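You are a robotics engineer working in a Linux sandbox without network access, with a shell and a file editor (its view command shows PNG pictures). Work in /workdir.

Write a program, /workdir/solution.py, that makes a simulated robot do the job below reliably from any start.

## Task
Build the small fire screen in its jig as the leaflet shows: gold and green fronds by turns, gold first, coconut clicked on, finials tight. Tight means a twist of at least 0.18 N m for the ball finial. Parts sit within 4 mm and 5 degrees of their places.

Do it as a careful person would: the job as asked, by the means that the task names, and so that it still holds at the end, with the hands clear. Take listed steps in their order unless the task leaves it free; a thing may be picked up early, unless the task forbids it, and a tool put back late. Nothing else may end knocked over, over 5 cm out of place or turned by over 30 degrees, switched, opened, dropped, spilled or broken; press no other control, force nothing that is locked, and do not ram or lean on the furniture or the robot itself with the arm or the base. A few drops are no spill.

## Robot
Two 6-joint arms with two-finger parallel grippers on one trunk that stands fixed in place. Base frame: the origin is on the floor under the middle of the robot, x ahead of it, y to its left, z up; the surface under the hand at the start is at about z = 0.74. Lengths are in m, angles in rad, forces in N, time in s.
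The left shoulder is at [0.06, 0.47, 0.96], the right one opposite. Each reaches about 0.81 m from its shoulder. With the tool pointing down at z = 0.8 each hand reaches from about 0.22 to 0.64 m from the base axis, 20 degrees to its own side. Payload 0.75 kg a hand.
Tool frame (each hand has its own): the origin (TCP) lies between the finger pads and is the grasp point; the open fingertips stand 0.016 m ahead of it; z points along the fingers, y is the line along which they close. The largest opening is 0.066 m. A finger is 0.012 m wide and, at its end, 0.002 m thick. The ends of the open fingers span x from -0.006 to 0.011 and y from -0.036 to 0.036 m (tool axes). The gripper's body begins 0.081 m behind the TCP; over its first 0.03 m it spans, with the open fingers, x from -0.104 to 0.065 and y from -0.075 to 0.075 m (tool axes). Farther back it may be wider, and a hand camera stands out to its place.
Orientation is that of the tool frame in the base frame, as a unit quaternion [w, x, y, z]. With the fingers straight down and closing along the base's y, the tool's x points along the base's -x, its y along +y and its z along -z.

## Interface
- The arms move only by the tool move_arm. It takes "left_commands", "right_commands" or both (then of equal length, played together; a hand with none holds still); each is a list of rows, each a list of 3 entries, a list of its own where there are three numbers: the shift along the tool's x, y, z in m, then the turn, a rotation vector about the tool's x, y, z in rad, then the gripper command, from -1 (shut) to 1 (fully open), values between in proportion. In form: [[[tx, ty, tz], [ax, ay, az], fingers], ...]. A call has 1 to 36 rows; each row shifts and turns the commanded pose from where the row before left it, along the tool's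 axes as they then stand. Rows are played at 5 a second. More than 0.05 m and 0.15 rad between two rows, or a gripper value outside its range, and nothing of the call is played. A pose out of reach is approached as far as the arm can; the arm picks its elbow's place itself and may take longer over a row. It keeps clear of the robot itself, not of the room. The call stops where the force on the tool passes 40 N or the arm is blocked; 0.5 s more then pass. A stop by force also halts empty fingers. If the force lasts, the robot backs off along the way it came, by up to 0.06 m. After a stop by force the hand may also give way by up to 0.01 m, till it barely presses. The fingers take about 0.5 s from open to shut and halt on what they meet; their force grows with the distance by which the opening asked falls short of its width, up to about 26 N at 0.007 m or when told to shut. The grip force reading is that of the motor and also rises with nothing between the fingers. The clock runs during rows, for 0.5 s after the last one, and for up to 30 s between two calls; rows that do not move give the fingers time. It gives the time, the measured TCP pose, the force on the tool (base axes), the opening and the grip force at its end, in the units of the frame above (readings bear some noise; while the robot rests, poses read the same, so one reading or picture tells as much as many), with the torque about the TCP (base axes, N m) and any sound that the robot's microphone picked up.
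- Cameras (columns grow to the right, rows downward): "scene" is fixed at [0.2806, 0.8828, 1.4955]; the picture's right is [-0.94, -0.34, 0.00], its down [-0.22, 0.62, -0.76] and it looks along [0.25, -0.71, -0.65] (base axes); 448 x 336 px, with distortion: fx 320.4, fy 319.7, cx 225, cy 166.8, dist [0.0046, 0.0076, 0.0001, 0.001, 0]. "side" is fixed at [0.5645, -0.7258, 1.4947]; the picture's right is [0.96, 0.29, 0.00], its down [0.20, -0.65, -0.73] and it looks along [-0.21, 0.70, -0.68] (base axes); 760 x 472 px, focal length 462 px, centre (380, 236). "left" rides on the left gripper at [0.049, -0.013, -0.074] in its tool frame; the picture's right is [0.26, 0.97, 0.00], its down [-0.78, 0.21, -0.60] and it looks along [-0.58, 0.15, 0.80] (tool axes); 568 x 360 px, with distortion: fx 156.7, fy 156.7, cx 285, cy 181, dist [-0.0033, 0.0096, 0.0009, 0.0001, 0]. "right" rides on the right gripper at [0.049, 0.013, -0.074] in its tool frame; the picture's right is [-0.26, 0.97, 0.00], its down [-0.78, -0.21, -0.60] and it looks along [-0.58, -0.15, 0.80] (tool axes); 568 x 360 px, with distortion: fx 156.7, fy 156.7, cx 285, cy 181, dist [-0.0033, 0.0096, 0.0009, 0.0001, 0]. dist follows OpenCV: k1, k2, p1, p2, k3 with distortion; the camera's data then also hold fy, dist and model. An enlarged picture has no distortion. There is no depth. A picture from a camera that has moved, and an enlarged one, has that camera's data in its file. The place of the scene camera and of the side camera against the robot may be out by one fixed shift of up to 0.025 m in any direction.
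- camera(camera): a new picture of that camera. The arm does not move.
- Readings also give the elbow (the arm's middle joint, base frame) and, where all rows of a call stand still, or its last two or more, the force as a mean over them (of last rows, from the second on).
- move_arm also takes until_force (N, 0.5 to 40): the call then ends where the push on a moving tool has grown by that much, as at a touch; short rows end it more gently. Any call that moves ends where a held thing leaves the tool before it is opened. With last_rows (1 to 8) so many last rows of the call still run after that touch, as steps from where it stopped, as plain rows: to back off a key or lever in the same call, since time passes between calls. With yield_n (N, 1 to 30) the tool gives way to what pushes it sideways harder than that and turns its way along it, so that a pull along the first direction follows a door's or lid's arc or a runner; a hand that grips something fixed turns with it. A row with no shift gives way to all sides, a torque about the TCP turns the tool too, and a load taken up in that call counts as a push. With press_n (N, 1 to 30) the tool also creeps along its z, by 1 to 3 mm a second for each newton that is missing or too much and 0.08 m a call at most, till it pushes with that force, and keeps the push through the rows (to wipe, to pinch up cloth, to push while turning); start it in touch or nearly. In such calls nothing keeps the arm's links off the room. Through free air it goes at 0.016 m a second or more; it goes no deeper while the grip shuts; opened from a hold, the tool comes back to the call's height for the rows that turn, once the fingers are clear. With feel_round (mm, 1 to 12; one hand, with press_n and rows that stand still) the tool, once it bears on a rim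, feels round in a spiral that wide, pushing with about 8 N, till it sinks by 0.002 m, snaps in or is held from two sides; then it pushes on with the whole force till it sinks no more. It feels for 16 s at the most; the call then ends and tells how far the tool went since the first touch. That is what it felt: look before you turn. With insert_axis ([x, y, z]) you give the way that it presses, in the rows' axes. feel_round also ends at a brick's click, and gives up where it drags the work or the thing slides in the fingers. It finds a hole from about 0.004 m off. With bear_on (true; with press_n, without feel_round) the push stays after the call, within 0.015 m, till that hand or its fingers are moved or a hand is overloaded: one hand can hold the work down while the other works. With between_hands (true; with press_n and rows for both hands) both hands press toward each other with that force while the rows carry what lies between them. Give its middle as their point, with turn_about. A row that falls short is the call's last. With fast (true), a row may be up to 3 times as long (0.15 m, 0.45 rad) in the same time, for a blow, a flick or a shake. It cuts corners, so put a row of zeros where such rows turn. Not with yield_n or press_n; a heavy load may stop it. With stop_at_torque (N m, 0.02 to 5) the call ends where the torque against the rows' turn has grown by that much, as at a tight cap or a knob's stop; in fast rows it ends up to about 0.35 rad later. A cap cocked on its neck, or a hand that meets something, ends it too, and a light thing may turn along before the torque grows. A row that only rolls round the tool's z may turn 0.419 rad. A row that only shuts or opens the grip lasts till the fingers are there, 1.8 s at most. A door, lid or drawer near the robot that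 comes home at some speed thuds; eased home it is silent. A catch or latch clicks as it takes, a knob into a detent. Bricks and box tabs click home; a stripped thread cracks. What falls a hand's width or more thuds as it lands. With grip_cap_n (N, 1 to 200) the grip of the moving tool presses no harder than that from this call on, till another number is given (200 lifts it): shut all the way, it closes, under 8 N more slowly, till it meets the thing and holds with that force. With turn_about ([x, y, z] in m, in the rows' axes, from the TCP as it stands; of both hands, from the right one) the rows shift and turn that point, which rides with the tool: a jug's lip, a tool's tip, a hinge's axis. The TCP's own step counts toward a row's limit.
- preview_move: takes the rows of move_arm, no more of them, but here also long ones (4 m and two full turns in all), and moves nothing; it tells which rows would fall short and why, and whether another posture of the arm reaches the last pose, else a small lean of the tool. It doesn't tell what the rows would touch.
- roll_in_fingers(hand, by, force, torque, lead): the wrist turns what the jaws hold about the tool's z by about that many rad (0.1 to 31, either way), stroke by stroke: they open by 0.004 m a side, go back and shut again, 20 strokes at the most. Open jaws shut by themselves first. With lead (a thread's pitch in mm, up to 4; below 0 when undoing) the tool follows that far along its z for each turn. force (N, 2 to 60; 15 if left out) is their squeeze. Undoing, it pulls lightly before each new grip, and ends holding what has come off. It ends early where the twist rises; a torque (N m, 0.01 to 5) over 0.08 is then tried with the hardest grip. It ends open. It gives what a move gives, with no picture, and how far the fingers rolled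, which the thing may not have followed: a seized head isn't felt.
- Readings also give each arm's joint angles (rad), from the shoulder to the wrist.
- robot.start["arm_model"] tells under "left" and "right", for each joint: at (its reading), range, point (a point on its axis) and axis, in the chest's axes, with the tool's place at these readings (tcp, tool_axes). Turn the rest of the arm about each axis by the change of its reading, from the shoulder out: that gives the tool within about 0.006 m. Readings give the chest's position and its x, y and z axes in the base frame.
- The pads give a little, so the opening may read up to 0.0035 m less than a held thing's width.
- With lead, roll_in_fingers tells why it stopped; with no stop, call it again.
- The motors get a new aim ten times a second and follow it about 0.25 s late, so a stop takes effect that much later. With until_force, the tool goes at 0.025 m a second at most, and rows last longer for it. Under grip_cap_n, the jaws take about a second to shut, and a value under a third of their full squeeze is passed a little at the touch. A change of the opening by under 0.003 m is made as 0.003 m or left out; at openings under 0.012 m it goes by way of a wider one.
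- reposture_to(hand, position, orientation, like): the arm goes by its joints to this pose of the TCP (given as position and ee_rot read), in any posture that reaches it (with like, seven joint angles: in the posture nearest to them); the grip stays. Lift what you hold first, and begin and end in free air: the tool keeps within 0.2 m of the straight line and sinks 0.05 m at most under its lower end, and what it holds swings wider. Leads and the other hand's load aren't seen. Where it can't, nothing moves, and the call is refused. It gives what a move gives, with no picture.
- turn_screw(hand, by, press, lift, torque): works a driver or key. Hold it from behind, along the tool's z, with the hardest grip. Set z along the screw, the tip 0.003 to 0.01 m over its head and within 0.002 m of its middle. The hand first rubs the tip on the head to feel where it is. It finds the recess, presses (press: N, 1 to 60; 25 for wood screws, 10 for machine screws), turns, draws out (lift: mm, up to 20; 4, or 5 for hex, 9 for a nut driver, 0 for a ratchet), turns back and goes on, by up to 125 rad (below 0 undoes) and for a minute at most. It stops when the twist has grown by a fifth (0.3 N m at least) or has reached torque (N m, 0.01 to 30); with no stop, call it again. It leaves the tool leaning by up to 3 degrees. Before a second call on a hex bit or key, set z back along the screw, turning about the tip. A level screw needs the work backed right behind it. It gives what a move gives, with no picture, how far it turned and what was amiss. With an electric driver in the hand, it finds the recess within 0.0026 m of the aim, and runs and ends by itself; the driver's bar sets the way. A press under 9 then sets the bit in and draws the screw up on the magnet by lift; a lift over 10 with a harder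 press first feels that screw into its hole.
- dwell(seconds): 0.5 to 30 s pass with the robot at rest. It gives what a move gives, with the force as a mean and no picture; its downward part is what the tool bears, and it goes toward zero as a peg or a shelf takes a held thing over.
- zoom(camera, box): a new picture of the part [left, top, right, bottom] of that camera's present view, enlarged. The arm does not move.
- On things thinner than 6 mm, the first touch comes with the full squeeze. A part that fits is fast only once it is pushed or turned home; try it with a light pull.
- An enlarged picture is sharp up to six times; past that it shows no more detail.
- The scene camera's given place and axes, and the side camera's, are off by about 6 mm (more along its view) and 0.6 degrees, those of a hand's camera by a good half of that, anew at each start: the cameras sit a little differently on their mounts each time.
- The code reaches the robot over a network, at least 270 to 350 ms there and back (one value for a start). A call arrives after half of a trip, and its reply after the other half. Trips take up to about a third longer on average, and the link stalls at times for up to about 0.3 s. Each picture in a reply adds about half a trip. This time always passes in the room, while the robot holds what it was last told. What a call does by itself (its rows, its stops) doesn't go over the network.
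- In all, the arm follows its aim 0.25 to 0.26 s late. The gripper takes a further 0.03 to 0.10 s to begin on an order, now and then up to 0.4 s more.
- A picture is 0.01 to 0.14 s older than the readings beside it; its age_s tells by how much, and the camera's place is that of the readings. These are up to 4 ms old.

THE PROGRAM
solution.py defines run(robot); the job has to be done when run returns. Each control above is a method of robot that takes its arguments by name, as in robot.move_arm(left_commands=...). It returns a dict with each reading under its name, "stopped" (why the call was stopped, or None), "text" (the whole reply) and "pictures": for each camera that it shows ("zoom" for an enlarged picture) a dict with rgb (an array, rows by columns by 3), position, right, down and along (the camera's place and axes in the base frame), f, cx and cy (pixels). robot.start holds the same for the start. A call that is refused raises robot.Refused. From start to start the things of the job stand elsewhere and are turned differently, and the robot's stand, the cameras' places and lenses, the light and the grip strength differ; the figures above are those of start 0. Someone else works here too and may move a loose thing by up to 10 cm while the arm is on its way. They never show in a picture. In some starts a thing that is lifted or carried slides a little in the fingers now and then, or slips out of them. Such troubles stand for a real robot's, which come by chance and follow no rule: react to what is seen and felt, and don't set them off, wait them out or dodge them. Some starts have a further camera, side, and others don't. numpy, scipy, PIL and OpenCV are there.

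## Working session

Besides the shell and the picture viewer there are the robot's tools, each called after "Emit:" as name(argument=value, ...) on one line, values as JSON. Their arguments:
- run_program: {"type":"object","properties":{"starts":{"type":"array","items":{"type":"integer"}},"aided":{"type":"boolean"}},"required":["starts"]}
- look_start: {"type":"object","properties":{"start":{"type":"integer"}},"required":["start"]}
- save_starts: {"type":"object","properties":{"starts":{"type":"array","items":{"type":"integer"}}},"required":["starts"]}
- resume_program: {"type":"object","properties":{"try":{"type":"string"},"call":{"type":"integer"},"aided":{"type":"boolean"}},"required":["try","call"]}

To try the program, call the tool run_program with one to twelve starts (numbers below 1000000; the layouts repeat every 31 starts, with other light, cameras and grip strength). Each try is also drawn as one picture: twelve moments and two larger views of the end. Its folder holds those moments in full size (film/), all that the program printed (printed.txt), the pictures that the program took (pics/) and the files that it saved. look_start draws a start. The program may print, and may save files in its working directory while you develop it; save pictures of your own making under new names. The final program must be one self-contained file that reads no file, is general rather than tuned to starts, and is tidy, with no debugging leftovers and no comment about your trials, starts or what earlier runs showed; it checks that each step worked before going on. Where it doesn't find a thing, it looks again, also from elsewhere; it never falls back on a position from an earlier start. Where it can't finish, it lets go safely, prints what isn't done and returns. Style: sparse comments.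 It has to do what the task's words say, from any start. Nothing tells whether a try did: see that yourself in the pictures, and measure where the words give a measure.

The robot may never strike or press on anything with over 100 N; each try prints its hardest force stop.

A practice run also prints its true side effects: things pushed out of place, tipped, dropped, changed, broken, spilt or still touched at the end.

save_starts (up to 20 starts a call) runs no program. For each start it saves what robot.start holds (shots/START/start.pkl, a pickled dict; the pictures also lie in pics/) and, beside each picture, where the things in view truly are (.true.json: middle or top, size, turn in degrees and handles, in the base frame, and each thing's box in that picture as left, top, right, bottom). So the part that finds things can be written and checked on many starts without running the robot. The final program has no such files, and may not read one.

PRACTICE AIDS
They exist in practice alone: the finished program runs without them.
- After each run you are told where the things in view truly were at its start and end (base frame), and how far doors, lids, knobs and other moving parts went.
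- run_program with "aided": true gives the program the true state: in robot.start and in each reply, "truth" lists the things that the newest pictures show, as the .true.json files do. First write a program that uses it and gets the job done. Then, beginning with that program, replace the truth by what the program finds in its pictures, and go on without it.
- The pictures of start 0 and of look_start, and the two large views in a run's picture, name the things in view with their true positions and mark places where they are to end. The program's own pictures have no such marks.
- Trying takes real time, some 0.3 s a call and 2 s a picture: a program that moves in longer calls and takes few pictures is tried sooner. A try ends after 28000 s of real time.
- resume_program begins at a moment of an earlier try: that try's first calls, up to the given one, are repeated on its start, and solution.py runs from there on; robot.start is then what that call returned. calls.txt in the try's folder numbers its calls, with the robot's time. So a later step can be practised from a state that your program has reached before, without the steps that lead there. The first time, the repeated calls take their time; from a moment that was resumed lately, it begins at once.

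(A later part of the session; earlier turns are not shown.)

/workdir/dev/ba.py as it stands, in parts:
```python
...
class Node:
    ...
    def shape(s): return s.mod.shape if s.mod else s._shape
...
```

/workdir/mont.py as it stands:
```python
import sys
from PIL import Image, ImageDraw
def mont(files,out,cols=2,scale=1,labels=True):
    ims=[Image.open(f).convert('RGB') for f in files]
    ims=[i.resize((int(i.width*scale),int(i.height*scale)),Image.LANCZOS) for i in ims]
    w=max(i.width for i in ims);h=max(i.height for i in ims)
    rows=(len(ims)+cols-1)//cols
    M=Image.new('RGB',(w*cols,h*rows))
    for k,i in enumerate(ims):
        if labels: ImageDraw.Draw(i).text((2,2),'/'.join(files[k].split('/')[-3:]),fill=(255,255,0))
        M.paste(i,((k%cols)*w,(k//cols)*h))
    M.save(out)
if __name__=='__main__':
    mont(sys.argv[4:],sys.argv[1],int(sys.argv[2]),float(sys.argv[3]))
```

```bash
cd /workdir; for s in 218 219 225; do ls runs/021_start$s runs/021_start$s/film | tr '\n' ' '; ls runs/021_start$s/pics | wc -l; ls runs/021_start$s/pics | grep png | tail -4| tr '\n' ' '; echo; done; tail -n 75 runs/021_start218/calls.txt | cut -c1-110 | grep -v zoom; sed -n 1,415p src/g_plan.py
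```

```text
runs/021_start218: calls.txt film film.png pics printed.txt solution.py  runs/021_start218/film: 00_0s.png 01_16s.png 02_35s.png 03_60s.png 04_88s.png 05_107s.png 06_122s.png 07_145s.png 08_175s.png 09_210s.png 10_248s.png 11_311s.png 188
189_zoom.png 190_zoom.png 191_zoom.png 192_zoom.png 
runs/021_start219: calls.txt film film.png pics printed.txt solution.py  runs/021_start219/film: 00_0s.png 01_11s.png 02_34s.png 03_45s.png 04_77s.png 05_90s.png 06_111s.png 07_129s.png 08_155s.png 09_179s.png 10_223s.png 11_238s.png 172
169_zoom.png 171_zoom.png 172_zoom.png 173_zoom.png 
runs/021_start225: calls.txt film film.png pics printed.txt solution.py  runs/021_start225/film: 00_0s.png 01_54s.png 02_89s.png 03_168s.png 04_241s.png 05_389s.png 06_541s.png 07_790s.png 08_926s.png 09_1150s.png 10_1352s.png 11_1622s.png 858
952_zoom.png 953_zoom.png 981_zoom.png 982_zoom.png 
89 166.2 s move_arm
93 169.5 s move_arm
96 172.1 s move_arm
97 173.6 s move_arm
98 175.1 s move_arm
99 176.6 s move_arm
100 177.9 s move_arm
101 179.3 s move_arm
104 182.8 s move_arm
105 184.7 s move_arm
108 193.2 s move_arm
109 197.7 s move_arm
112 201.2 s move_arm
113 202.7 s move_arm
114 205.5 s move_arm
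115 210.2 s move_arm
119 219.3 s move_arm
122 222.6 s move_arm
123 224.5 s move_arm
124 228.9 s move_arm
127 232.2 s move_arm
128 233.6 s move_arm
129 234.8 s move_arm
130 236.3 s move_arm
131 239.3 s move_arm
134 243.3 s move_arm
135 248.5 s move_arm
147 291.0 s move_arm
150 294.5 s move_arm
151 295.8 s move_arm
152 297.3 s move_arm
153 300.3 s move_arm
154 305.9 s move_arm
# ---------------------------------------------------------------- planning

BACK_OFF = 45 * MM
PIVOT_TORQUE = np.array([0.3, 0.08, 0.3])  # N m that the pads bear about the tool's axes
ROOM = Shape(room_shape())
TABLE_EDGE = -0.28  # from the middle of the jig
FINGER_COVER = Cover(FINGERS[0], lambda X: 3.5 * MM - 0.08 * X[:, 2])
PALM_COVER = Cover(PALM, lambda X: 9 * MM + 0.1 * np.maximum(-0.11 - X[:, 2], 0))
PAD_POINTS = np.array([(2.5 + 0.07 * z + s * (10 - 0.27 * z), 0.092 * (15.5 - z), z)
                       for z in (15, 11, 6, 0, -7, -15, -25, -36, -48) for s in np.linspace(-1, 1, 5)]) * MM
HAND_HULL = np.concatenate([PALM.corners[ConvexHull(PALM.corners).vertices], FINGERS[0].corners[FINGERS[0].corners[:, 2] > 0]])


class Trouble(Exception):
    """A move could not be planned or did not work out."""
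    setback = 0


class Lost(Trouble):
    """A part is nowhere to be seen."""
    setback = 7


def opening_for(width):
    return np.maximum(width + 11 * MM, 17 * MM)


def hand_balls(opening):
    """Balls round hands of these openings, in the tool's frame."""
    finger = FINGER_COVER.centres + np.multiply.outer(opening, EY / 2)[..., None, :]
    palm = np.broadcast_to(PALM_COVER.centres, finger.shape[:-2] + PALM_COVER.centres.shape)
    return np.concatenate([finger, finger * (1, -1, 1), palm], -2), np.concatenate([FINGER_COVER.radii] * 2 + [PALM_COVER.radii])


def arm_balls(upper, fore):
    line = np.linspace(0.04, FOREARM, 7)[:, None] * EZ
    return np.concatenate([apply(upper, line[3:]), apply(fore, line)], -2), np.full(11, 0.05)


def gap(solids, X, radii, limit):
    """Least clearance, up to limit, of each set of balls along the first axis."""
    flat, radii = X.reshape(-1, 3), np.broadcast_to(radii, X.shape[:-1]).ravel()
    least, pad = radii + limit, radii.max() + limit
    low, high = flat.min(0) - pad, flat.max(0) + pad
    for shape, M, _ in solids:
        middle, half = apply(M, shape.middle), np.abs(M[:3, :3]) @ shape.half
        if (middle - half < high).all() and (middle + half > low).all():
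            i = np.flatnonzero((flat[:, 2] - least < middle[2] + half[2]) & (np.abs(flat[:, 1] - middle[1]) < half[1] + least))
            least[i] = shape.distance(apply(inv(M), flat[i]), least[i])
    return (least - radii).reshape(len(X), -1).min(1)


def hand_gap(solids, T, opening, limit):
    """Least clearance of each open hand over its row of poses, by surface points and corners where its balls come close."""
    clear, spread = np.full(len(T), limit), pose(p=np.outer(opening, EY / 2))[:, None]
    corners = KDTree(np.concatenate([apply(M, shape.corners) for shape, M, _ in solids]), balanced_tree=False)
    for cover, M in ((PALM_COVER, T), (FINGER_COVER, T @ spread), (FINGER_COVER, T @ np.diag([1, -1, 1, 1]) @ spread)):
        X = apply(M, cover.centres)
        coarse = gap(solids, X.reshape(-1, 1, 3), np.resize(cover.radii, (X.size // 3, 1)), limit).reshape(X.shape[:-1])
        hopeful = (clear > -3 * MM) & (coarse.min((1, 2)) > -0.013)
        i, j, k = np.nonzero((coarse < 0.6 * limit) & hopeful[:, None, None])
        if len(i):
            nearest = apply(inv(M)[i, j], corners.data[corners.query(X[i, j, k], [1])[1]])
            coarse[i, j, k] = np.minimum(gap(solids, apply(M[i, j], cover.members[k]), cover.grain, limit),
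                                         gap([(cover.shape, np.eye(4), 0)], nearest, cover.grain, limit))
        clear = np.minimum(clear, coarse.min((1, 2)))
    return clear


def above_table(poses, G):
    """For each grasp and each pose of its part, whether the hand stays off the table."""
    return reduce(np.logical_and, ((G[:, :3] @ (*X, 1)) @ poses[:, 2, :3].T > TABLE_Z - poses[:, 2, 3] for X in HAND_HULL))


def strain(weight, lever, T):
    """How hard a weight at this lever, given in the tool's frame, twists the pads; 1 is all that they bear."""
    return np.sum((weight * cross(lever, T[..., 2, :3]) / PIVOT_TORQUE) ** 2, -1)


def crowding(clearance):
    return np.where(clearance > 0, 4 * np.exp(-clearance / (2 * MM)), np.inf)


def elbowing(givers, takers):
    """A rough cost of how close the two hands come, for each pair of grips."""
    balls = [[(apply(grips.pose, z * EZ[None])[:, 0], girth) for z, girth in ((0.005, 0.007), (-0.04, 0.024), (-0.09, 0.04))]
             for grips in (givers, takers)]
    room = reduce(np.minimum, (cdist(X, Y) / (r + s) for (X, r), (Y, s) in itertools.product(*balls)))
    cost = 6 / np.maximum(room, 1) ** 3 + 12 * np.exp(-cdist(givers.point, takers.point) / 0.02)
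    return np.where((room > 1) & (givers.arm[:, None] != takers.arm), cost, np.inf)


def soft_least(costs):
    return -np.logaddexp.reduce(-costs, axis=1)


def hands_apart(width, takers, widths):
    """Cost of hands at these poses in the frame of another, which holds something of this width and then backs off."""
    giver = [(shape, shift(y=side * opening / 2, z=-back * BACK_OFF), 0) for shape, side in zip(FINGERS + [PALM], (1, -1, 0))
             for opening, back in ((width, 0), (opening_for(width), 0), (opening_for(width), 0.7))]
    T = np.stack([takers @ shift(z=-k * BACK_OFF) for k in (0, 0.4, 1)], 1)
    return crowding((hand_gap(giver, T, opening_for(widths), 0.016) - 3 * MM) / 2)


class Station:
    """What it costs each grip to take or leave a part at each of some poses; clearances are checked on demand."""

    def __init__(self, planner, part, grips, poses, way, solids):
        self.planner, self.part, self.grips, self.poses, self.way, self.solids = planner, part, grips, poses, way, solids
        shape = len(grips), len(poses)
        self.cost, self.q, self.checked = np.full(shape, np.inf), np.zeros(shape + (6,)), np.zeros(shape, bool)
        wrists = np.swapaxes(apply(poses, grips.pose[:, :3, 3] - HAND * grips.pose[:, :3, 2]), 0, 1)
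        above, mark = above_table(poses, grips.pose), np.zeros(shape)
        for k, arm in enumerate(planner.arms):
            entries = np.argwhere((grips.arm == k)[:, None] & (norm(wrists - arm.shoulder) < 0.61) & above)
            for g, i in np.array_split(entries.T, len(entries) // 4000 + 1, axis=1):
                T = poses[i] @ grips.pose[g]
                mark[g, i] = np.sum(T * np.sqrt(np.arange(2, 18)).reshape(4, 4), (1, 2)) + k
                self.rate_postures(arm, T, g, i)
        self.twin = np.unique(mark.round(8), return_inverse=True)[1].reshape(shape)

    def rate_postures(self, arm, T, g, i):
        weight, lever = self.part.weight, ((self.part.balance - self.grips.point[g])[:, None] @ self.grips.pose[g, :3, :3])[:, 0]
        for bend in (1, -1):
            q = arm.solve(T, bend)
            j = np.flatnonzero(leeway(q) > 0.04)
            others = arm.solve(self.sweep(T[j])[:, 3:], bend)
            free = np.minimum(leeway(q[j]), leeway(others).min(1))
            swing = np.abs(np.diff(np.insert(others, 1, q[j], 1), axis=1)).max((1, 2))
            cost = 3 * np.exp(-free / 0.12) + swing ** 2 + 0.05 * np.abs(q[j][:, [3, 5]]).sum(1) + (bend < 0)
            cost += 3 * strain(weight, lever[j], T[j]) + 6 * np.maximum(q[j, 2] - 2.5, 0)
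            cost += 3 * np.clip(shoulder_load(q[j], weight, lever[j]) - LIFT_LIMIT + 0.4, 0, 0.8)
            better = (free > 0.04) & (swing < 1.3) & (cost < self.cost[g[j], i[j]])
            j = j[better]
            self.cost[g[j], i[j]], self.q[g[j], i[j]] = cost[better], q[j]

    def sweep(self, T):
        """Tool poses: at the part, three on the way back from it, then along the part's way."""
        backs = [T @ shift(z=-k * BACK_OFF) for k in (0, 0.25, 0.6, 1)]
        return np.stack(backs + [step @ T for step in self.way], 1)

    def check(self, g, i):
        """Adds the cost of tight clearances, also to entries with the same tool pose; true if the first had it already."""
        done, new = self.checked[g[0], i[0]], ~self.checked[g, i] & np.isfinite(self.cost[g, i])
        if new.any():
            twins, first = np.unique(self.twin[g[new], i[new]], return_index=True)
            g, i = g[new][first], i[new][first]
            grips, extra = self.grips[g], np.zeros(self.twin.max() + 1)
            clear = hand_gap(self.solids, self.sweep(self.poses[i] @ grips.pose), grips.width + 7 * MM, 0.011)
            for k, arm in enumerate(self.planner.arms):
                j = grips.arm == k
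                if j.any():
                    clear[j] = np.minimum(clear[j], gap(self.solids, *arm_balls(*arm.links(self.q[g[j], i[j]])[:2]), 0.012))
            itself, pads = [(self.part.shape, np.eye(4), 0)], PAD_POINTS + np.outer(grips.width, EY / 2)[:, None]
            own = hand_gap(itself, self.sweep(grips.pose)[:, :4], opening_for(grips.width), 0.004)
            berth = self.part.cocks * np.clip(0.2 * (-2 * MM - PAD_POINTS[:, 2]), 0, 4 * MM)
            pinch = gap(itself, apply(grips.pose, np.concatenate([pads, pads * (1, -1, 1)], 1)), np.tile(berth, 2), 0.001)
            extra[twins] = crowding(0.7 * (clear + self.planner.daring))
            extra[twins] += np.where(grips.taken, 0, np.where(pinch > -0.7 * MM, crowding(own) - 0.5, np.inf))
            self.cost += extra[self.twin]
            self.checked |= extra[self.twin] > 0
        return done

    def weed(self):
        """Strikes out the entries where the hand plainly has no room."""
        entries, (X, radii) = np.argwhere(np.isfinite(self.cost)), hand_balls(0.02)
        for g, i in np.array_split(entries.T, len(entries) // 500 + 1, axis=1) if len(entries) else ():
            clear = gap(self.solids, apply(self.poses[i] @ self.grips.pose[g], X[::2]), 0.6 * radii[::2], 0)
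            self.cost[g, i] += np.where(clear > -3 * MM, 0, np.inf)

    def guarded(self, surcharge):
        return self.cost + surcharge * ~self.checked

    def best(self, g):
        return g, self.cost[g].argmin(-1)

    def variety(self, count, bias=0):
        """Some good grips that differ from each other."""
        bias = bias + self.grips.cost + 1.5 * np.log(self.planner.rng.random(len(self.grips)))
        for _ in range(25):
            total = bias + self.cost.min(1)
            g, i = self.best(np.argsort(total)[:min(count, np.isfinite(total).sum())])
            new = ~self.checked[g, i]
            if not new.any():
                break
            self.check(g[new], i[new])
        return g[self.checked[g, i] & np.isfinite(self.cost[g, i])]


class Leg:
    """One grip on a part, from where it is taken to where it is left."""

    def __init__(self, kind, source, g, goal, h, i):
        self.kind, self.grip, self.arm = kind, goal.grips[h], goal.planner.arms[goal.grips.arm[h]]
        self.q_from, self.way_out = source.q[g], source.way
        self.q_to, self.target, self.way_in = goal.q[h, i], goal.poses[i], goal.way


def upward(height):
    return pose(p=np.outer(np.linspace(0, height, int(height / 0.03) + 2)[1:], EZ))


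class Planner:
    def __init__(self, scene, arms):
        self.scene, self.arms, self.rng, self.daring = scene, arms, scene.rng, 0.0

    def solids(self, *left_out):
        return as_solids([b for b in self.scene.known() if b not in left_out]) + [(ROOM, np.eye(4), 0)]

    def grips(self, part):
        """The part's grasps for either arm; for a held part, the first is the grip that it is in."""
        tables = [Rows(**vars(part.grasps), arm=np.full(len(part.grasps), k), taken=np.zeros(len(part.grasps), bool))
                  for k in range(2)]
        grips = Rows.join([tables[0][:1]] + tables)
        for k, arm in enumerate(self.arms):
            if arm.held is part:
                grips.pose[0], grips.width[0], grips.arm[0], grips.taken[0] = inv(part.local), arm.grip.width, k, True
                grips.point[0] = apply(inv(arm.grip.pose @ part.local), arm.grip.point)
                grips.cost[0], grips.firm[0] = 0, arm.grip.firm
        for G in part.shunned:
            D = inv(G) @ grips.pose[1:]
            grips.cost[1:] += 3 * np.exp(-norm(rotvec(D)) / 0.4 - norm(D[:, :3, 3]) / 0.02)
        return grips

    def opening(self, part, T, width):
        """As wide an opening as there is room for round a part."""
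        openings, poses = np.linspace(opening_for(width), width + 7 * MM, 3), [T @ shift(z=-k * BACK_OFF) for k in (0, 0.3)]
        clear = hand_gap(self.solids(part), np.array([poses] * 3), openings, 0.009)
        return openings[np.argmax(np.minimum(clear, (openings - width) / 2) + 0.1 * openings)]

    def way_out(self, part, solids):
        """Shifts that lift a part clear; one that lies under something is first drawn sideways."""
        if part.parent is not self.scene.ground:
            return upward(part.sunk + 12 * MM)
        X = apply(part.pose, part.shape.surface(300)[0])
        sideways = [0 * EZ] + [rz(a) @ EX * d for d in (0.015, 0.03, 0.05, 0.08) for a in np.arange(12) * np.pi / 6]
        ways = np.array([[*np.linspace(h * EZ, h * EZ + s, 5), *np.linspace(h * EZ + s, 0.07 * EZ + s, 7)[1:]]
                         for s in sideways for h in (0.004, 0.012, 0.024)])
        if gap(solids, X + ways[0][:, None], 0, 0.004).min() > 2 * MM:
            return upward(0.03)
        clear = gap(solids, X[::2] + ways.reshape(-1, 1, 3), 0, 0.004).reshape(len(ways), -1)
        return pose(p=ways[np.argmin(np.sum((0.004 - clear) ** 2, 1) + 3e-4 * norm(ways[:, -1, :2]))][::2])

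    def unhindered(self, part, spots, coming):
        """Resting poses at those spots where the table, the jig or a rack has room."""
        jig, M = self.scene.jig, part.resting_poses(self.rng, len(spots))
        M[:, :2, 3] = spots - M[:, :2, :3] @ part.shape.middle
        M = M[part.rests_well(M)]
        X = apply(M, part.dots)
        local, floor = apply(inv(jig.pose), X), np.full(len(M), TABLE_Z)
        inside = ((local[..., 0] > TABLE_EDGE + 0.02) & (np.abs(local[..., 1]) < 0.6)).all(1)
        for board in self.scene.known():
            if board is jig or 'rack' in board.name:
                local, low, high = apply(inv(board.pose), X)[..., :2], board.shape.low[0], board.shape.high[0]
                floor[((local > low[:2] + 5 * MM) & (local < high[:2] - 5 * MM)).all((1, 2))] += high[2]
        M[:, 2, 3] = floor - (M[:, 2, :3] @ part.shape.corners.T).min(1)
        X = apply(M, part.dots)
        raised = np.concatenate([X[..., :2], np.maximum(X[..., 2:], floor[:, None, None] + 0.018)], -1)
        clear = np.minimum(gap(self.solids(part), raised, 0, 0.02), gap(coming, X, 0.04, 0.02))
        return M[inside & (clear > 0.015)]

    def free_poses(self, part, coming, count=300):
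        """Resting poses clear of what is there and what is coming; where they are scarce, more are sought next to them."""
        rng = self.rng
        spots = self.scene.jig.pose[:2, 3] + rng.triangular((-0.3, -0.6), (-0.2, -0.1), (0.15, 0.6), (5000, 2))
        M = self.unhindered(part, spots, coming)
        if 0 < len(M) < count:
            spots = rng.normal(rng.choice(apply(M, part.shape.middle[None])[:, 0, :2], 5000), 0.012)
            M = np.concatenate([M, self.unhindered(part, spots, coming)])
        return M[:count]

    def meeting_poses(self, part, count=500):
        """Poses in the free air between the arms and over the table; a part that is already held there comes first."""
        edge = self.scene.jig.pose[0, 3] + TABLE_EDGE
        middle = self.rng.uniform((edge + 0.07 * (part.weight < 3), -0.15, 0.92), (edge + 0.2, 0.2, 1.16), (count, 3))
        poses = pose(Rotation.random(count, self.rng).as_matrix(), middle) @ pose(p=-part.balance)
        if norm(middle - part.middle).min() < 0.06 and any(arm.held is part for arm in self.arms):
            poses[0] = part.pose
        return poses[gap(self.solids(part), apply(poses, part.cover.centres), part.cover.radii, 0.03) > 0.025]

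    def relay(self, kind, source, goal, poses):
        """The cheapest two legs by way of one of the poses: handed over there, or laid down and taken anew."""
        grips, handed = source.grips, kind == 'hand over'
        bar = np.where(above_table(poses[:60], grips.pose).any(1), 0, np.inf)
        a = source.variety(50, bar)
        taking = (grips.cost + source.cost.min(1))[a]
        worse = np.minimum(taking - taking.min(initial=np.inf), 24) / 3
        b = goal.variety(100, soft_least(elbowing(grips, grips[a]) + worse) if handed else bar)
        if min(len(a), len(b)) == 0:
            return np.inf, []
        middle = Station(self, source.part, grips[np.concatenate([a, b])], poses, upward(0.025), goal.solids)
        pair = taking[:, None] + (grips.cost + goal.cost.min(1))[b]
        between, doubtful = inv(grips.pose[a])[:, None] @ grips.pose[b], np.full(pair.shape, handed)
        if handed:
            middle.cost[:, 1:] += 3 * np.allclose(poses[0], source.part.pose)
            middle.cost[:len(a)] += np.outer(~grips.firm[a], 20 - 20 * poses[:, 2, :3] @ source.part.pose[2, :3])
            pair += elbowing(grips[a], grips[b])
        if kind == 'drag':
            middle.weed()
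        for k in range(30):
            cost = middle.guarded(0.03 * k * k).astype(np.float32)
            total = np.float32(pair + 0.03 * k * k * doubtful)[..., None] + cost[:len(a), None] + cost[len(a):]
            total = total.reshape(-1, len(poses))
            best, i = np.argsort(total.min(1))[:25], np.argsort(total.min(0))[:25]
            best, i = np.append(best, total[:, i].argmin(0)), np.append(total[best].argmin(1), i)
            g, h = np.unravel_index(best, pair.shape)
            if np.isinf(total[best[0], i[0]]):
                break
            settled = middle.check(g, i) & middle.check(h + len(a), i) & ~doubtful[g[0], h[0]]
            for width in set(grips.width[a[g[doubtful[g, h]]]]):
                j = doubtful[g, h] & (grips.width[a[g]] == width)
                pair[g[j], h[j]] += hands_apart(width, between[g[j], h[j]], grips.width[b[h[j]]])
            doubtful[g, h] = False
            if settled:
                first = Leg(kind, source, source.best(a[g[0]]), middle, g[0], i[0])
                second = Leg('fit', middle, (h[0] + len(a), i[0]), goal, *goal.best(b[h[0]]))
                if not handed or self.arms_apart(first, second):
                    return total[best[0], i[0]] + (4 if handed else source.part.laying_cost), [first, second]
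                middle.cost[:, i[0]] += 1
        return np.inf, []

    def anywhere(self, source):
        """The goal of holding a part in the free air."""
        return Station(self, source.part, source.grips, self.meeting_poses(source.part, 20), upward(0.01), source.solids)

    def detour(self, source, goal, spots):
        """A first step where two legs do not suffice: the part is laid down in the open or passed to the other hand."""
        part, grips = source.part, source.grips
        cost, legs = self.relay('lay down', source, source, spots) if np.isfinite(part.laying_cost) else (np.inf, [])
        if not legs:
            anywhere, ends = self.anywhere(source), goal.variety(30)
            anywhere.cost += soft_least(elbowing(grips, grips[ends]) + (grips.cost + goal.cost.min(1))[ends])[:, None]
            anywhere.cost[~grips.firm] = np.inf
            cost, legs = self.relay('hand over', source, anywhere, self.meeting_poses(part))
        for leg in legs[1:]:
            leg.kind = 'keep'
        return cost + 15, legs

    def slides(self, part, solids, count=1500):
        """Poses nearby to which a lying frond can slide without leaving what it lies on."""
        moves, X = self.rng.normal(size=(count, 3)) * (0.025, 0.025, 0.4), apply(part.pose, part.dots) + 5 * MM * EZ
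        steps = [pose(rz(k * moves[:, 2]), part.middle + k * moves * (1, 1, 0)) @ pose(p=-part.middle) for k in (0.3, 0.65, 1)]
        clear = gap(solids, np.concatenate([apply(step, X) for step in steps], 1), 0, MM)
        M = steps[-1][clear > 0] @ part.pose
        for point in (0 * EZ, part.balance):
            M = M[gap(solids, apply(M, point[None]) - 0.017 * EZ, 0, MM) < 0] if len(M) else M
        return np.concatenate([part.pose[None], M[:300]])

    def drag(self, source):
        """A frond that lies flat where its hub cannot be had is pinched by its blade and slid into the open."""
        part, grips, pinches = source.part, source.grips, copy(source)
        by_hub, from_above = norm(grips.point) < 0.015, grips.pose[:, :3, 2] @ part.pose[2, :3] < -0.8
        pinches.cost, pinches.checked = np.where((by_hub | grips.firm)[:, None], np.inf, source.cost), source.checked.copy()
        anywhere = self.anywhere(source)
        anywhere.cost += np.where(by_hub & from_above & (grips.width < 0.02), -0.8 * grips.cost, np.inf)[:, None]
        return self.relay('drag', pinches, anywhere, self.slides(part, source.solids))[1][:1]

    def arms_apart(self, first, second):
        giver, taker = first.arm.links(first.q_to), second.arm.links(second.q_from)
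        return all(gap([(LINK, one[1], 0), (PALM, one[2], 0)], *arm_balls(other[0][None], other[1][None]), 0.05) > 0.04
                   for one, other in ((giver, taker), (taker, giver)))

    def source(self, part, solids, lifting=True):
        grips = self.grips(part)
        held = grips.taken[0]
        way = self.way_out(part, solids) if lifting and not held else upward(4 * MM)
        source = Station(self, part, grips, part.pose[None], way, solids)
        if held:
            source.cost[:, 0], source.checked[:] = np.where(grips.taken, 0, np.inf), True
        elif part.cocks and lifting and isinstance(part.parent, Body):
            # Lifted by its blade, a frond tends to lock on its post, above all with the fingers across the blade.
            across = np.sum(unit(grips.point) * grips.pose[:, :3, 2], 1) > -0.93
            source.cost[:, 0] += (norm(grips.point[:, :2]) > 0.015) * np.where(across | bool(part.shunned), 100, 20)
            source.cost[~grips.firm] = np.inf
        return source

    def aside(self, part, coming):
        """The legs of laying a part down away from the coming solids."""
        source = self.source(part, self.solids(part))
        legs = self.detour(source, source, self.free_poses(part, coming))[1]
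        note('aside', part.name, [describe(leg) for leg in legs[:1]], [leg.target[:3, 3] for leg in legs[:1]])  #dev
        return legs

    def legs(self, part, seat, coming=(), going=()):
        """Cost and legs of bringing a part to a seat, once the coming solids are there and the going parts are not."""
        targets, way = seat.resumed(part, self.daring) if seat.bears(part) else (seat.targets(), seat.way(self.daring))
        source = self.source(part, [*self.solids(part, *going), *coming], not seat.bears(part))
        grips, plans = source.grips, [(np.inf, [])]
        goal = Station(self, part, grips, targets, way, source.solids)
        goal.cost += np.where(grips.firm[:, None], tilt_of(inv(targets[0]) @ targets) / DEG, np.inf)
        goal.cost += 5 * (part.weight > 3) * np.exp(-leeway(goal.q) / 0.25)
        long_way_round = np.abs((goal.q - source.q)[..., 3::2].sum(-1)) > 3.3
        goal.cost += long_way_round * (part.weight * norm(part.balance - grips.point)[:, None] / PIVOT_TORQUE[1]) ** 2
        for k in range(40):
            taking, leaving = source.guarded(0.01 * k * k), goal.guarded(0.01 * k * k)
            total = grips.cost + taking[:, 0] + leaving.min(1)
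            g = np.argsort(total)[:min(50 + 5 * k, np.isfinite(total).sum())]
            if len(g) == 0:
                break
            i = leaving[g].argmin(1)
            if source.check(*source.best(g)) & goal.check(g, i):
                plans.append((total[g[0]], [Leg('fit', source, source.best(g[0]), goal, g[0], i[0])]))
                break
        if plans[-1][0] > (60 if part.weight > 3 else 9) and not seat.bears(part):
            spots, flat = self.free_poses(part, coming), part.cocks and part.parent is self.scene.ground
            plans.append(self.relay('hand over', source, goal, self.meeting_poses(part)))
            if min(cost for cost, _ in plans) > part.laying_cost + 4 < np.inf:
                plans.append(self.relay('lay down', source, goal, spots))
            if min(cost for cost, _ in plans) > (25 if flat else 80) and np.isfinite(goal.cost).any():
                plans.append(self.detour(source, goal, spots))
            if min(cost for cost, _ in plans) > 60 and flat:
                plans += [(60, [leg]) for leg in self.drag(source)]
        note('plan', part.name, np.array([c for c, _ in plans[1:]]), [describe(leg) for leg in min(plans, key=lambda plan: plan[0])[1]])  #dev
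        return min(plans, key=lambda plan: plan[0])
```

```bash
cd /workdir; rm -f v/*; python - <<'EOF'
import cv2,numpy as np
ims=[]
for s in (218,219,225):
    im=cv2.imread(f'runs/021_start{s}/film.png'); print(im.shape)
    h=im.shape[0]; ims.append(im[int(h*0.58):])
cv2.imwrite('v/a.png',np.vstack(ims))
EOF
d=runs/021_start; python mont.py v/b.png 3 0.7 ${d}218/pics/19[0-2]_zoom.png ${d}219/pics/17[1-3]_zoom.png ${d}225/pics/{953,981,982}_zoom.png; tail -n 32 runs/021_start225/calls.txt | tr '\n' ';'; echo; tail -n 22 runs/021_start219/calls.txt | tr '\n' ';'; cat dev/p5.py | head -70; cat dev/stub.py | head -70
```

```text
(1000, 1280, 3)
(1000, 1280, 3)
(1000, 1280, 3)
890 1526.6 s move_arm;891 1526.9 s zoom;892 1527.4 s zoom;893 1528.8 s move_arm;894 1530.2 s move_arm;895 1536.4 s move_arm;896 1537.8 s move_arm;897 1541.7 s move_arm;898 1543.6 s move_arm;899 1547.4 s move_arm;900 1548.8 s move_arm;901 1552.6 s move_arm;902 1554.0 s move_arm;903 1558.3 s move_arm;904 1559.7 s move_arm;905 1563.5 s move_arm;906 1564.9 s move_arm;907 1567.3 s move_arm;908 1568.7 s move_arm;909 1571.1 s move_arm;910 1572.6 s move_arm;911 1575.0 s move_arm;912 1576.4 s move_arm;913 1578.8 s move_arm;914 1580.2 s move_arm;915 1582.6 s move_arm;916 1584.0 s move_arm;917 1586.4 s move_arm;918 1587.8 s move_arm;919 1588.1 s zoom;920 1588.6 s zoom;921 1622.0 s move_arm;
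126 204.3 s move_arm;127 205.5 s move_arm;128 205.8 s zoom;129 206.3 s zoom;130 207.9 s move_arm;131 209.8 s move_arm;132 210.2 s zoom;133 210.7 s zoom;134 223.1 s move_arm;135 225.3 s move_arm;136 225.7 s zoom;137 226.2 s zoom;138 226.8 s zoom;139 227.3 s zoom;140 233.5 s move_arm;141 233.8 s zoom;142 234.3 s zoom;143 234.8 s zoom;144 235.3 s zoom;145 236.3 s zoom;146 236.8 s zoom;147 237.3 s zoom;"kinematic run: perfect tracking, no pictures"
from p1 import *
import lib,traceback
def getworld(n):
    if '_' not in n: return world(n)
    from rp import at_ck
    n,k=(n+'@0').split('@')[:2]; return at_ck(n.replace('_','_start'),int(k))
def kin(J,only,log):
    M=J.motion; clock=[0]; want=[0]
    def reply(stop=None,text=''): return {'stopped':stop,'text':text,**{a+k:[0,0,0] for a in('left','right') for k in('_wrist_force','_wrist_torque','_gripper_force')}}
    def play(paths,opening=None,**o):
        clock[0]+=.2*max(map(len,paths.values()))+.9
        for a,p in paths.items():
            if opening is not None: a.width=a.opening=opening
            setq(a,p[-1])
        M.heard+=' click'
        if o and log[-1][:1]!='~': log.extend(['','~%d'%(6*max(map(len,paths.values())))])
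        r=reply('torque' if 'stop_at_torque' in o else None)
        for a in('left','right'): r[a+'_wrist_torque']=[0,0,.4]
        return r
    def call(control,**k):
        if 'like' in k: a=J.sight.hands[k['hand']]; setq(a,np.delete(k['like'],2)*a.signs); clock[0]+=3
        return reply()
    def fingers(a,o,f=0): a.opening=o; a.width=o or want[0]; setq(a,a.q); clock[0]+=1.5; return reply()
    take=J.take
    def take2(part,leg,l): want[0]=leg.grip.width; log.append(leg.arm.name[0].upper()+{'fit':'','lay down':'_','hand over':'>','keep':'k'}[leg.kind]); take(part,leg,l)
    def press(a,f):
        if a.held and a.held.name=='coconut': setq(a,a.solve(shift(z=-J.seats[12].misfit(a.held.pose)[0])@a.tool.pose))
        M.heard+=' click'; return reply()
    def check(p,*a,**k):
        if p.name=='finial' and isinstance(p.parent,Body): p.put(p.parent,at(z=227.5),doubt(1,1))
        clock[0]+=2; return True
    M.play,M.call,M.set_fingers,M.press,J.take,J.sight.check=play,call,fingers,press,take2,check
    M.robot.reposture_to=M.robot.move_arm=M.robot.dwell=None
    def hunt(p,l=0): raise Trouble('?')
    J.sight.hunt=hunt; lib.print=lambda e:log.append('!'+str(e).replace('the ','')[:28]+'!')
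    out=[]
    for seat in [None]+J.seats:
        name=seat.name if seat else 'clear'; t=time.time(); log.clear()
        if not only or any(o in name for o in only):
            J.planner.daring=0.
            for _ in range(8):
                try:
                    if name=='plain rail' and not _:
                        keep=NOTE[0]; NOTE[0]=lambda *a: a[0]=='rock' and log.extend(['',f'{a[2]:.1f} {a[3] and (a[3][0][0],a[3][1],a[3][2][1:].tolist())} ']); rock_panel(J,1,.002)
                        r=J.loose(name)[0]; was=r.parent,r.local.copy(); h=seat.hosts[0].part; r.put(h,inv(h.pose)@shift(-.004)@seat.pose(.011),0); rock_panel(J,-1,.0075); r.put(*was,0); NOTE[0]=keep
                    J.fill(seat) if seat else J.clear_jig()
                except Trouble as e: lib.print(e)
                ok=seat.part if seat else J.jig_clear
                if ok: break
            if len([l for l in log if l[:1] not in '~'])>2 or not ok or time.time()-t>8: out.append(''.join(w[:2] for w in name.split()[:2])+':'+''.join(log)+('' if ok else ' FAIL')+(f'({time.time()-t:.0f}s)' if time.time()-t>8 else ''))
        if seat and not seat.part:
            for a in J.arms: a.held=None; a.width=.066; setq(a,a.solve(lookouts(a.side)[-1],1))
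            part=[b for b in J.scene.bodies if b.name==seat.name and b not in[s.part for s in J.seats]][0]
            h=seat.hosts[0].part; part.put(h,inv(h.pose)@seat.pose(),doubt(.1,.1)); part.found=True; seat.part=part
    return ' '.join(out)+f' sim {clock[0]:.0f}'
if __name__=='__main__':
  ns=[a for a in sys.argv[1:] if a[0].isdigit()]
  for n in ns:
    J=getworld(n); NOTE[0]=print if len(ns)==1 else lambda *a:0; t=time.time()
    try: print(n,J.scene.jig.pose[:2,3],kin(J,[a for a in sys.argv[1:] if not a[0].isdigit()],[]),'cpu',round(time.time()-t),flush=True)
    except Exception: print(n," ".join(traceback.format_exc()[-300:].split()))
import sys
sys.path.insert(0,'/workdir/dev')
from main import run
```

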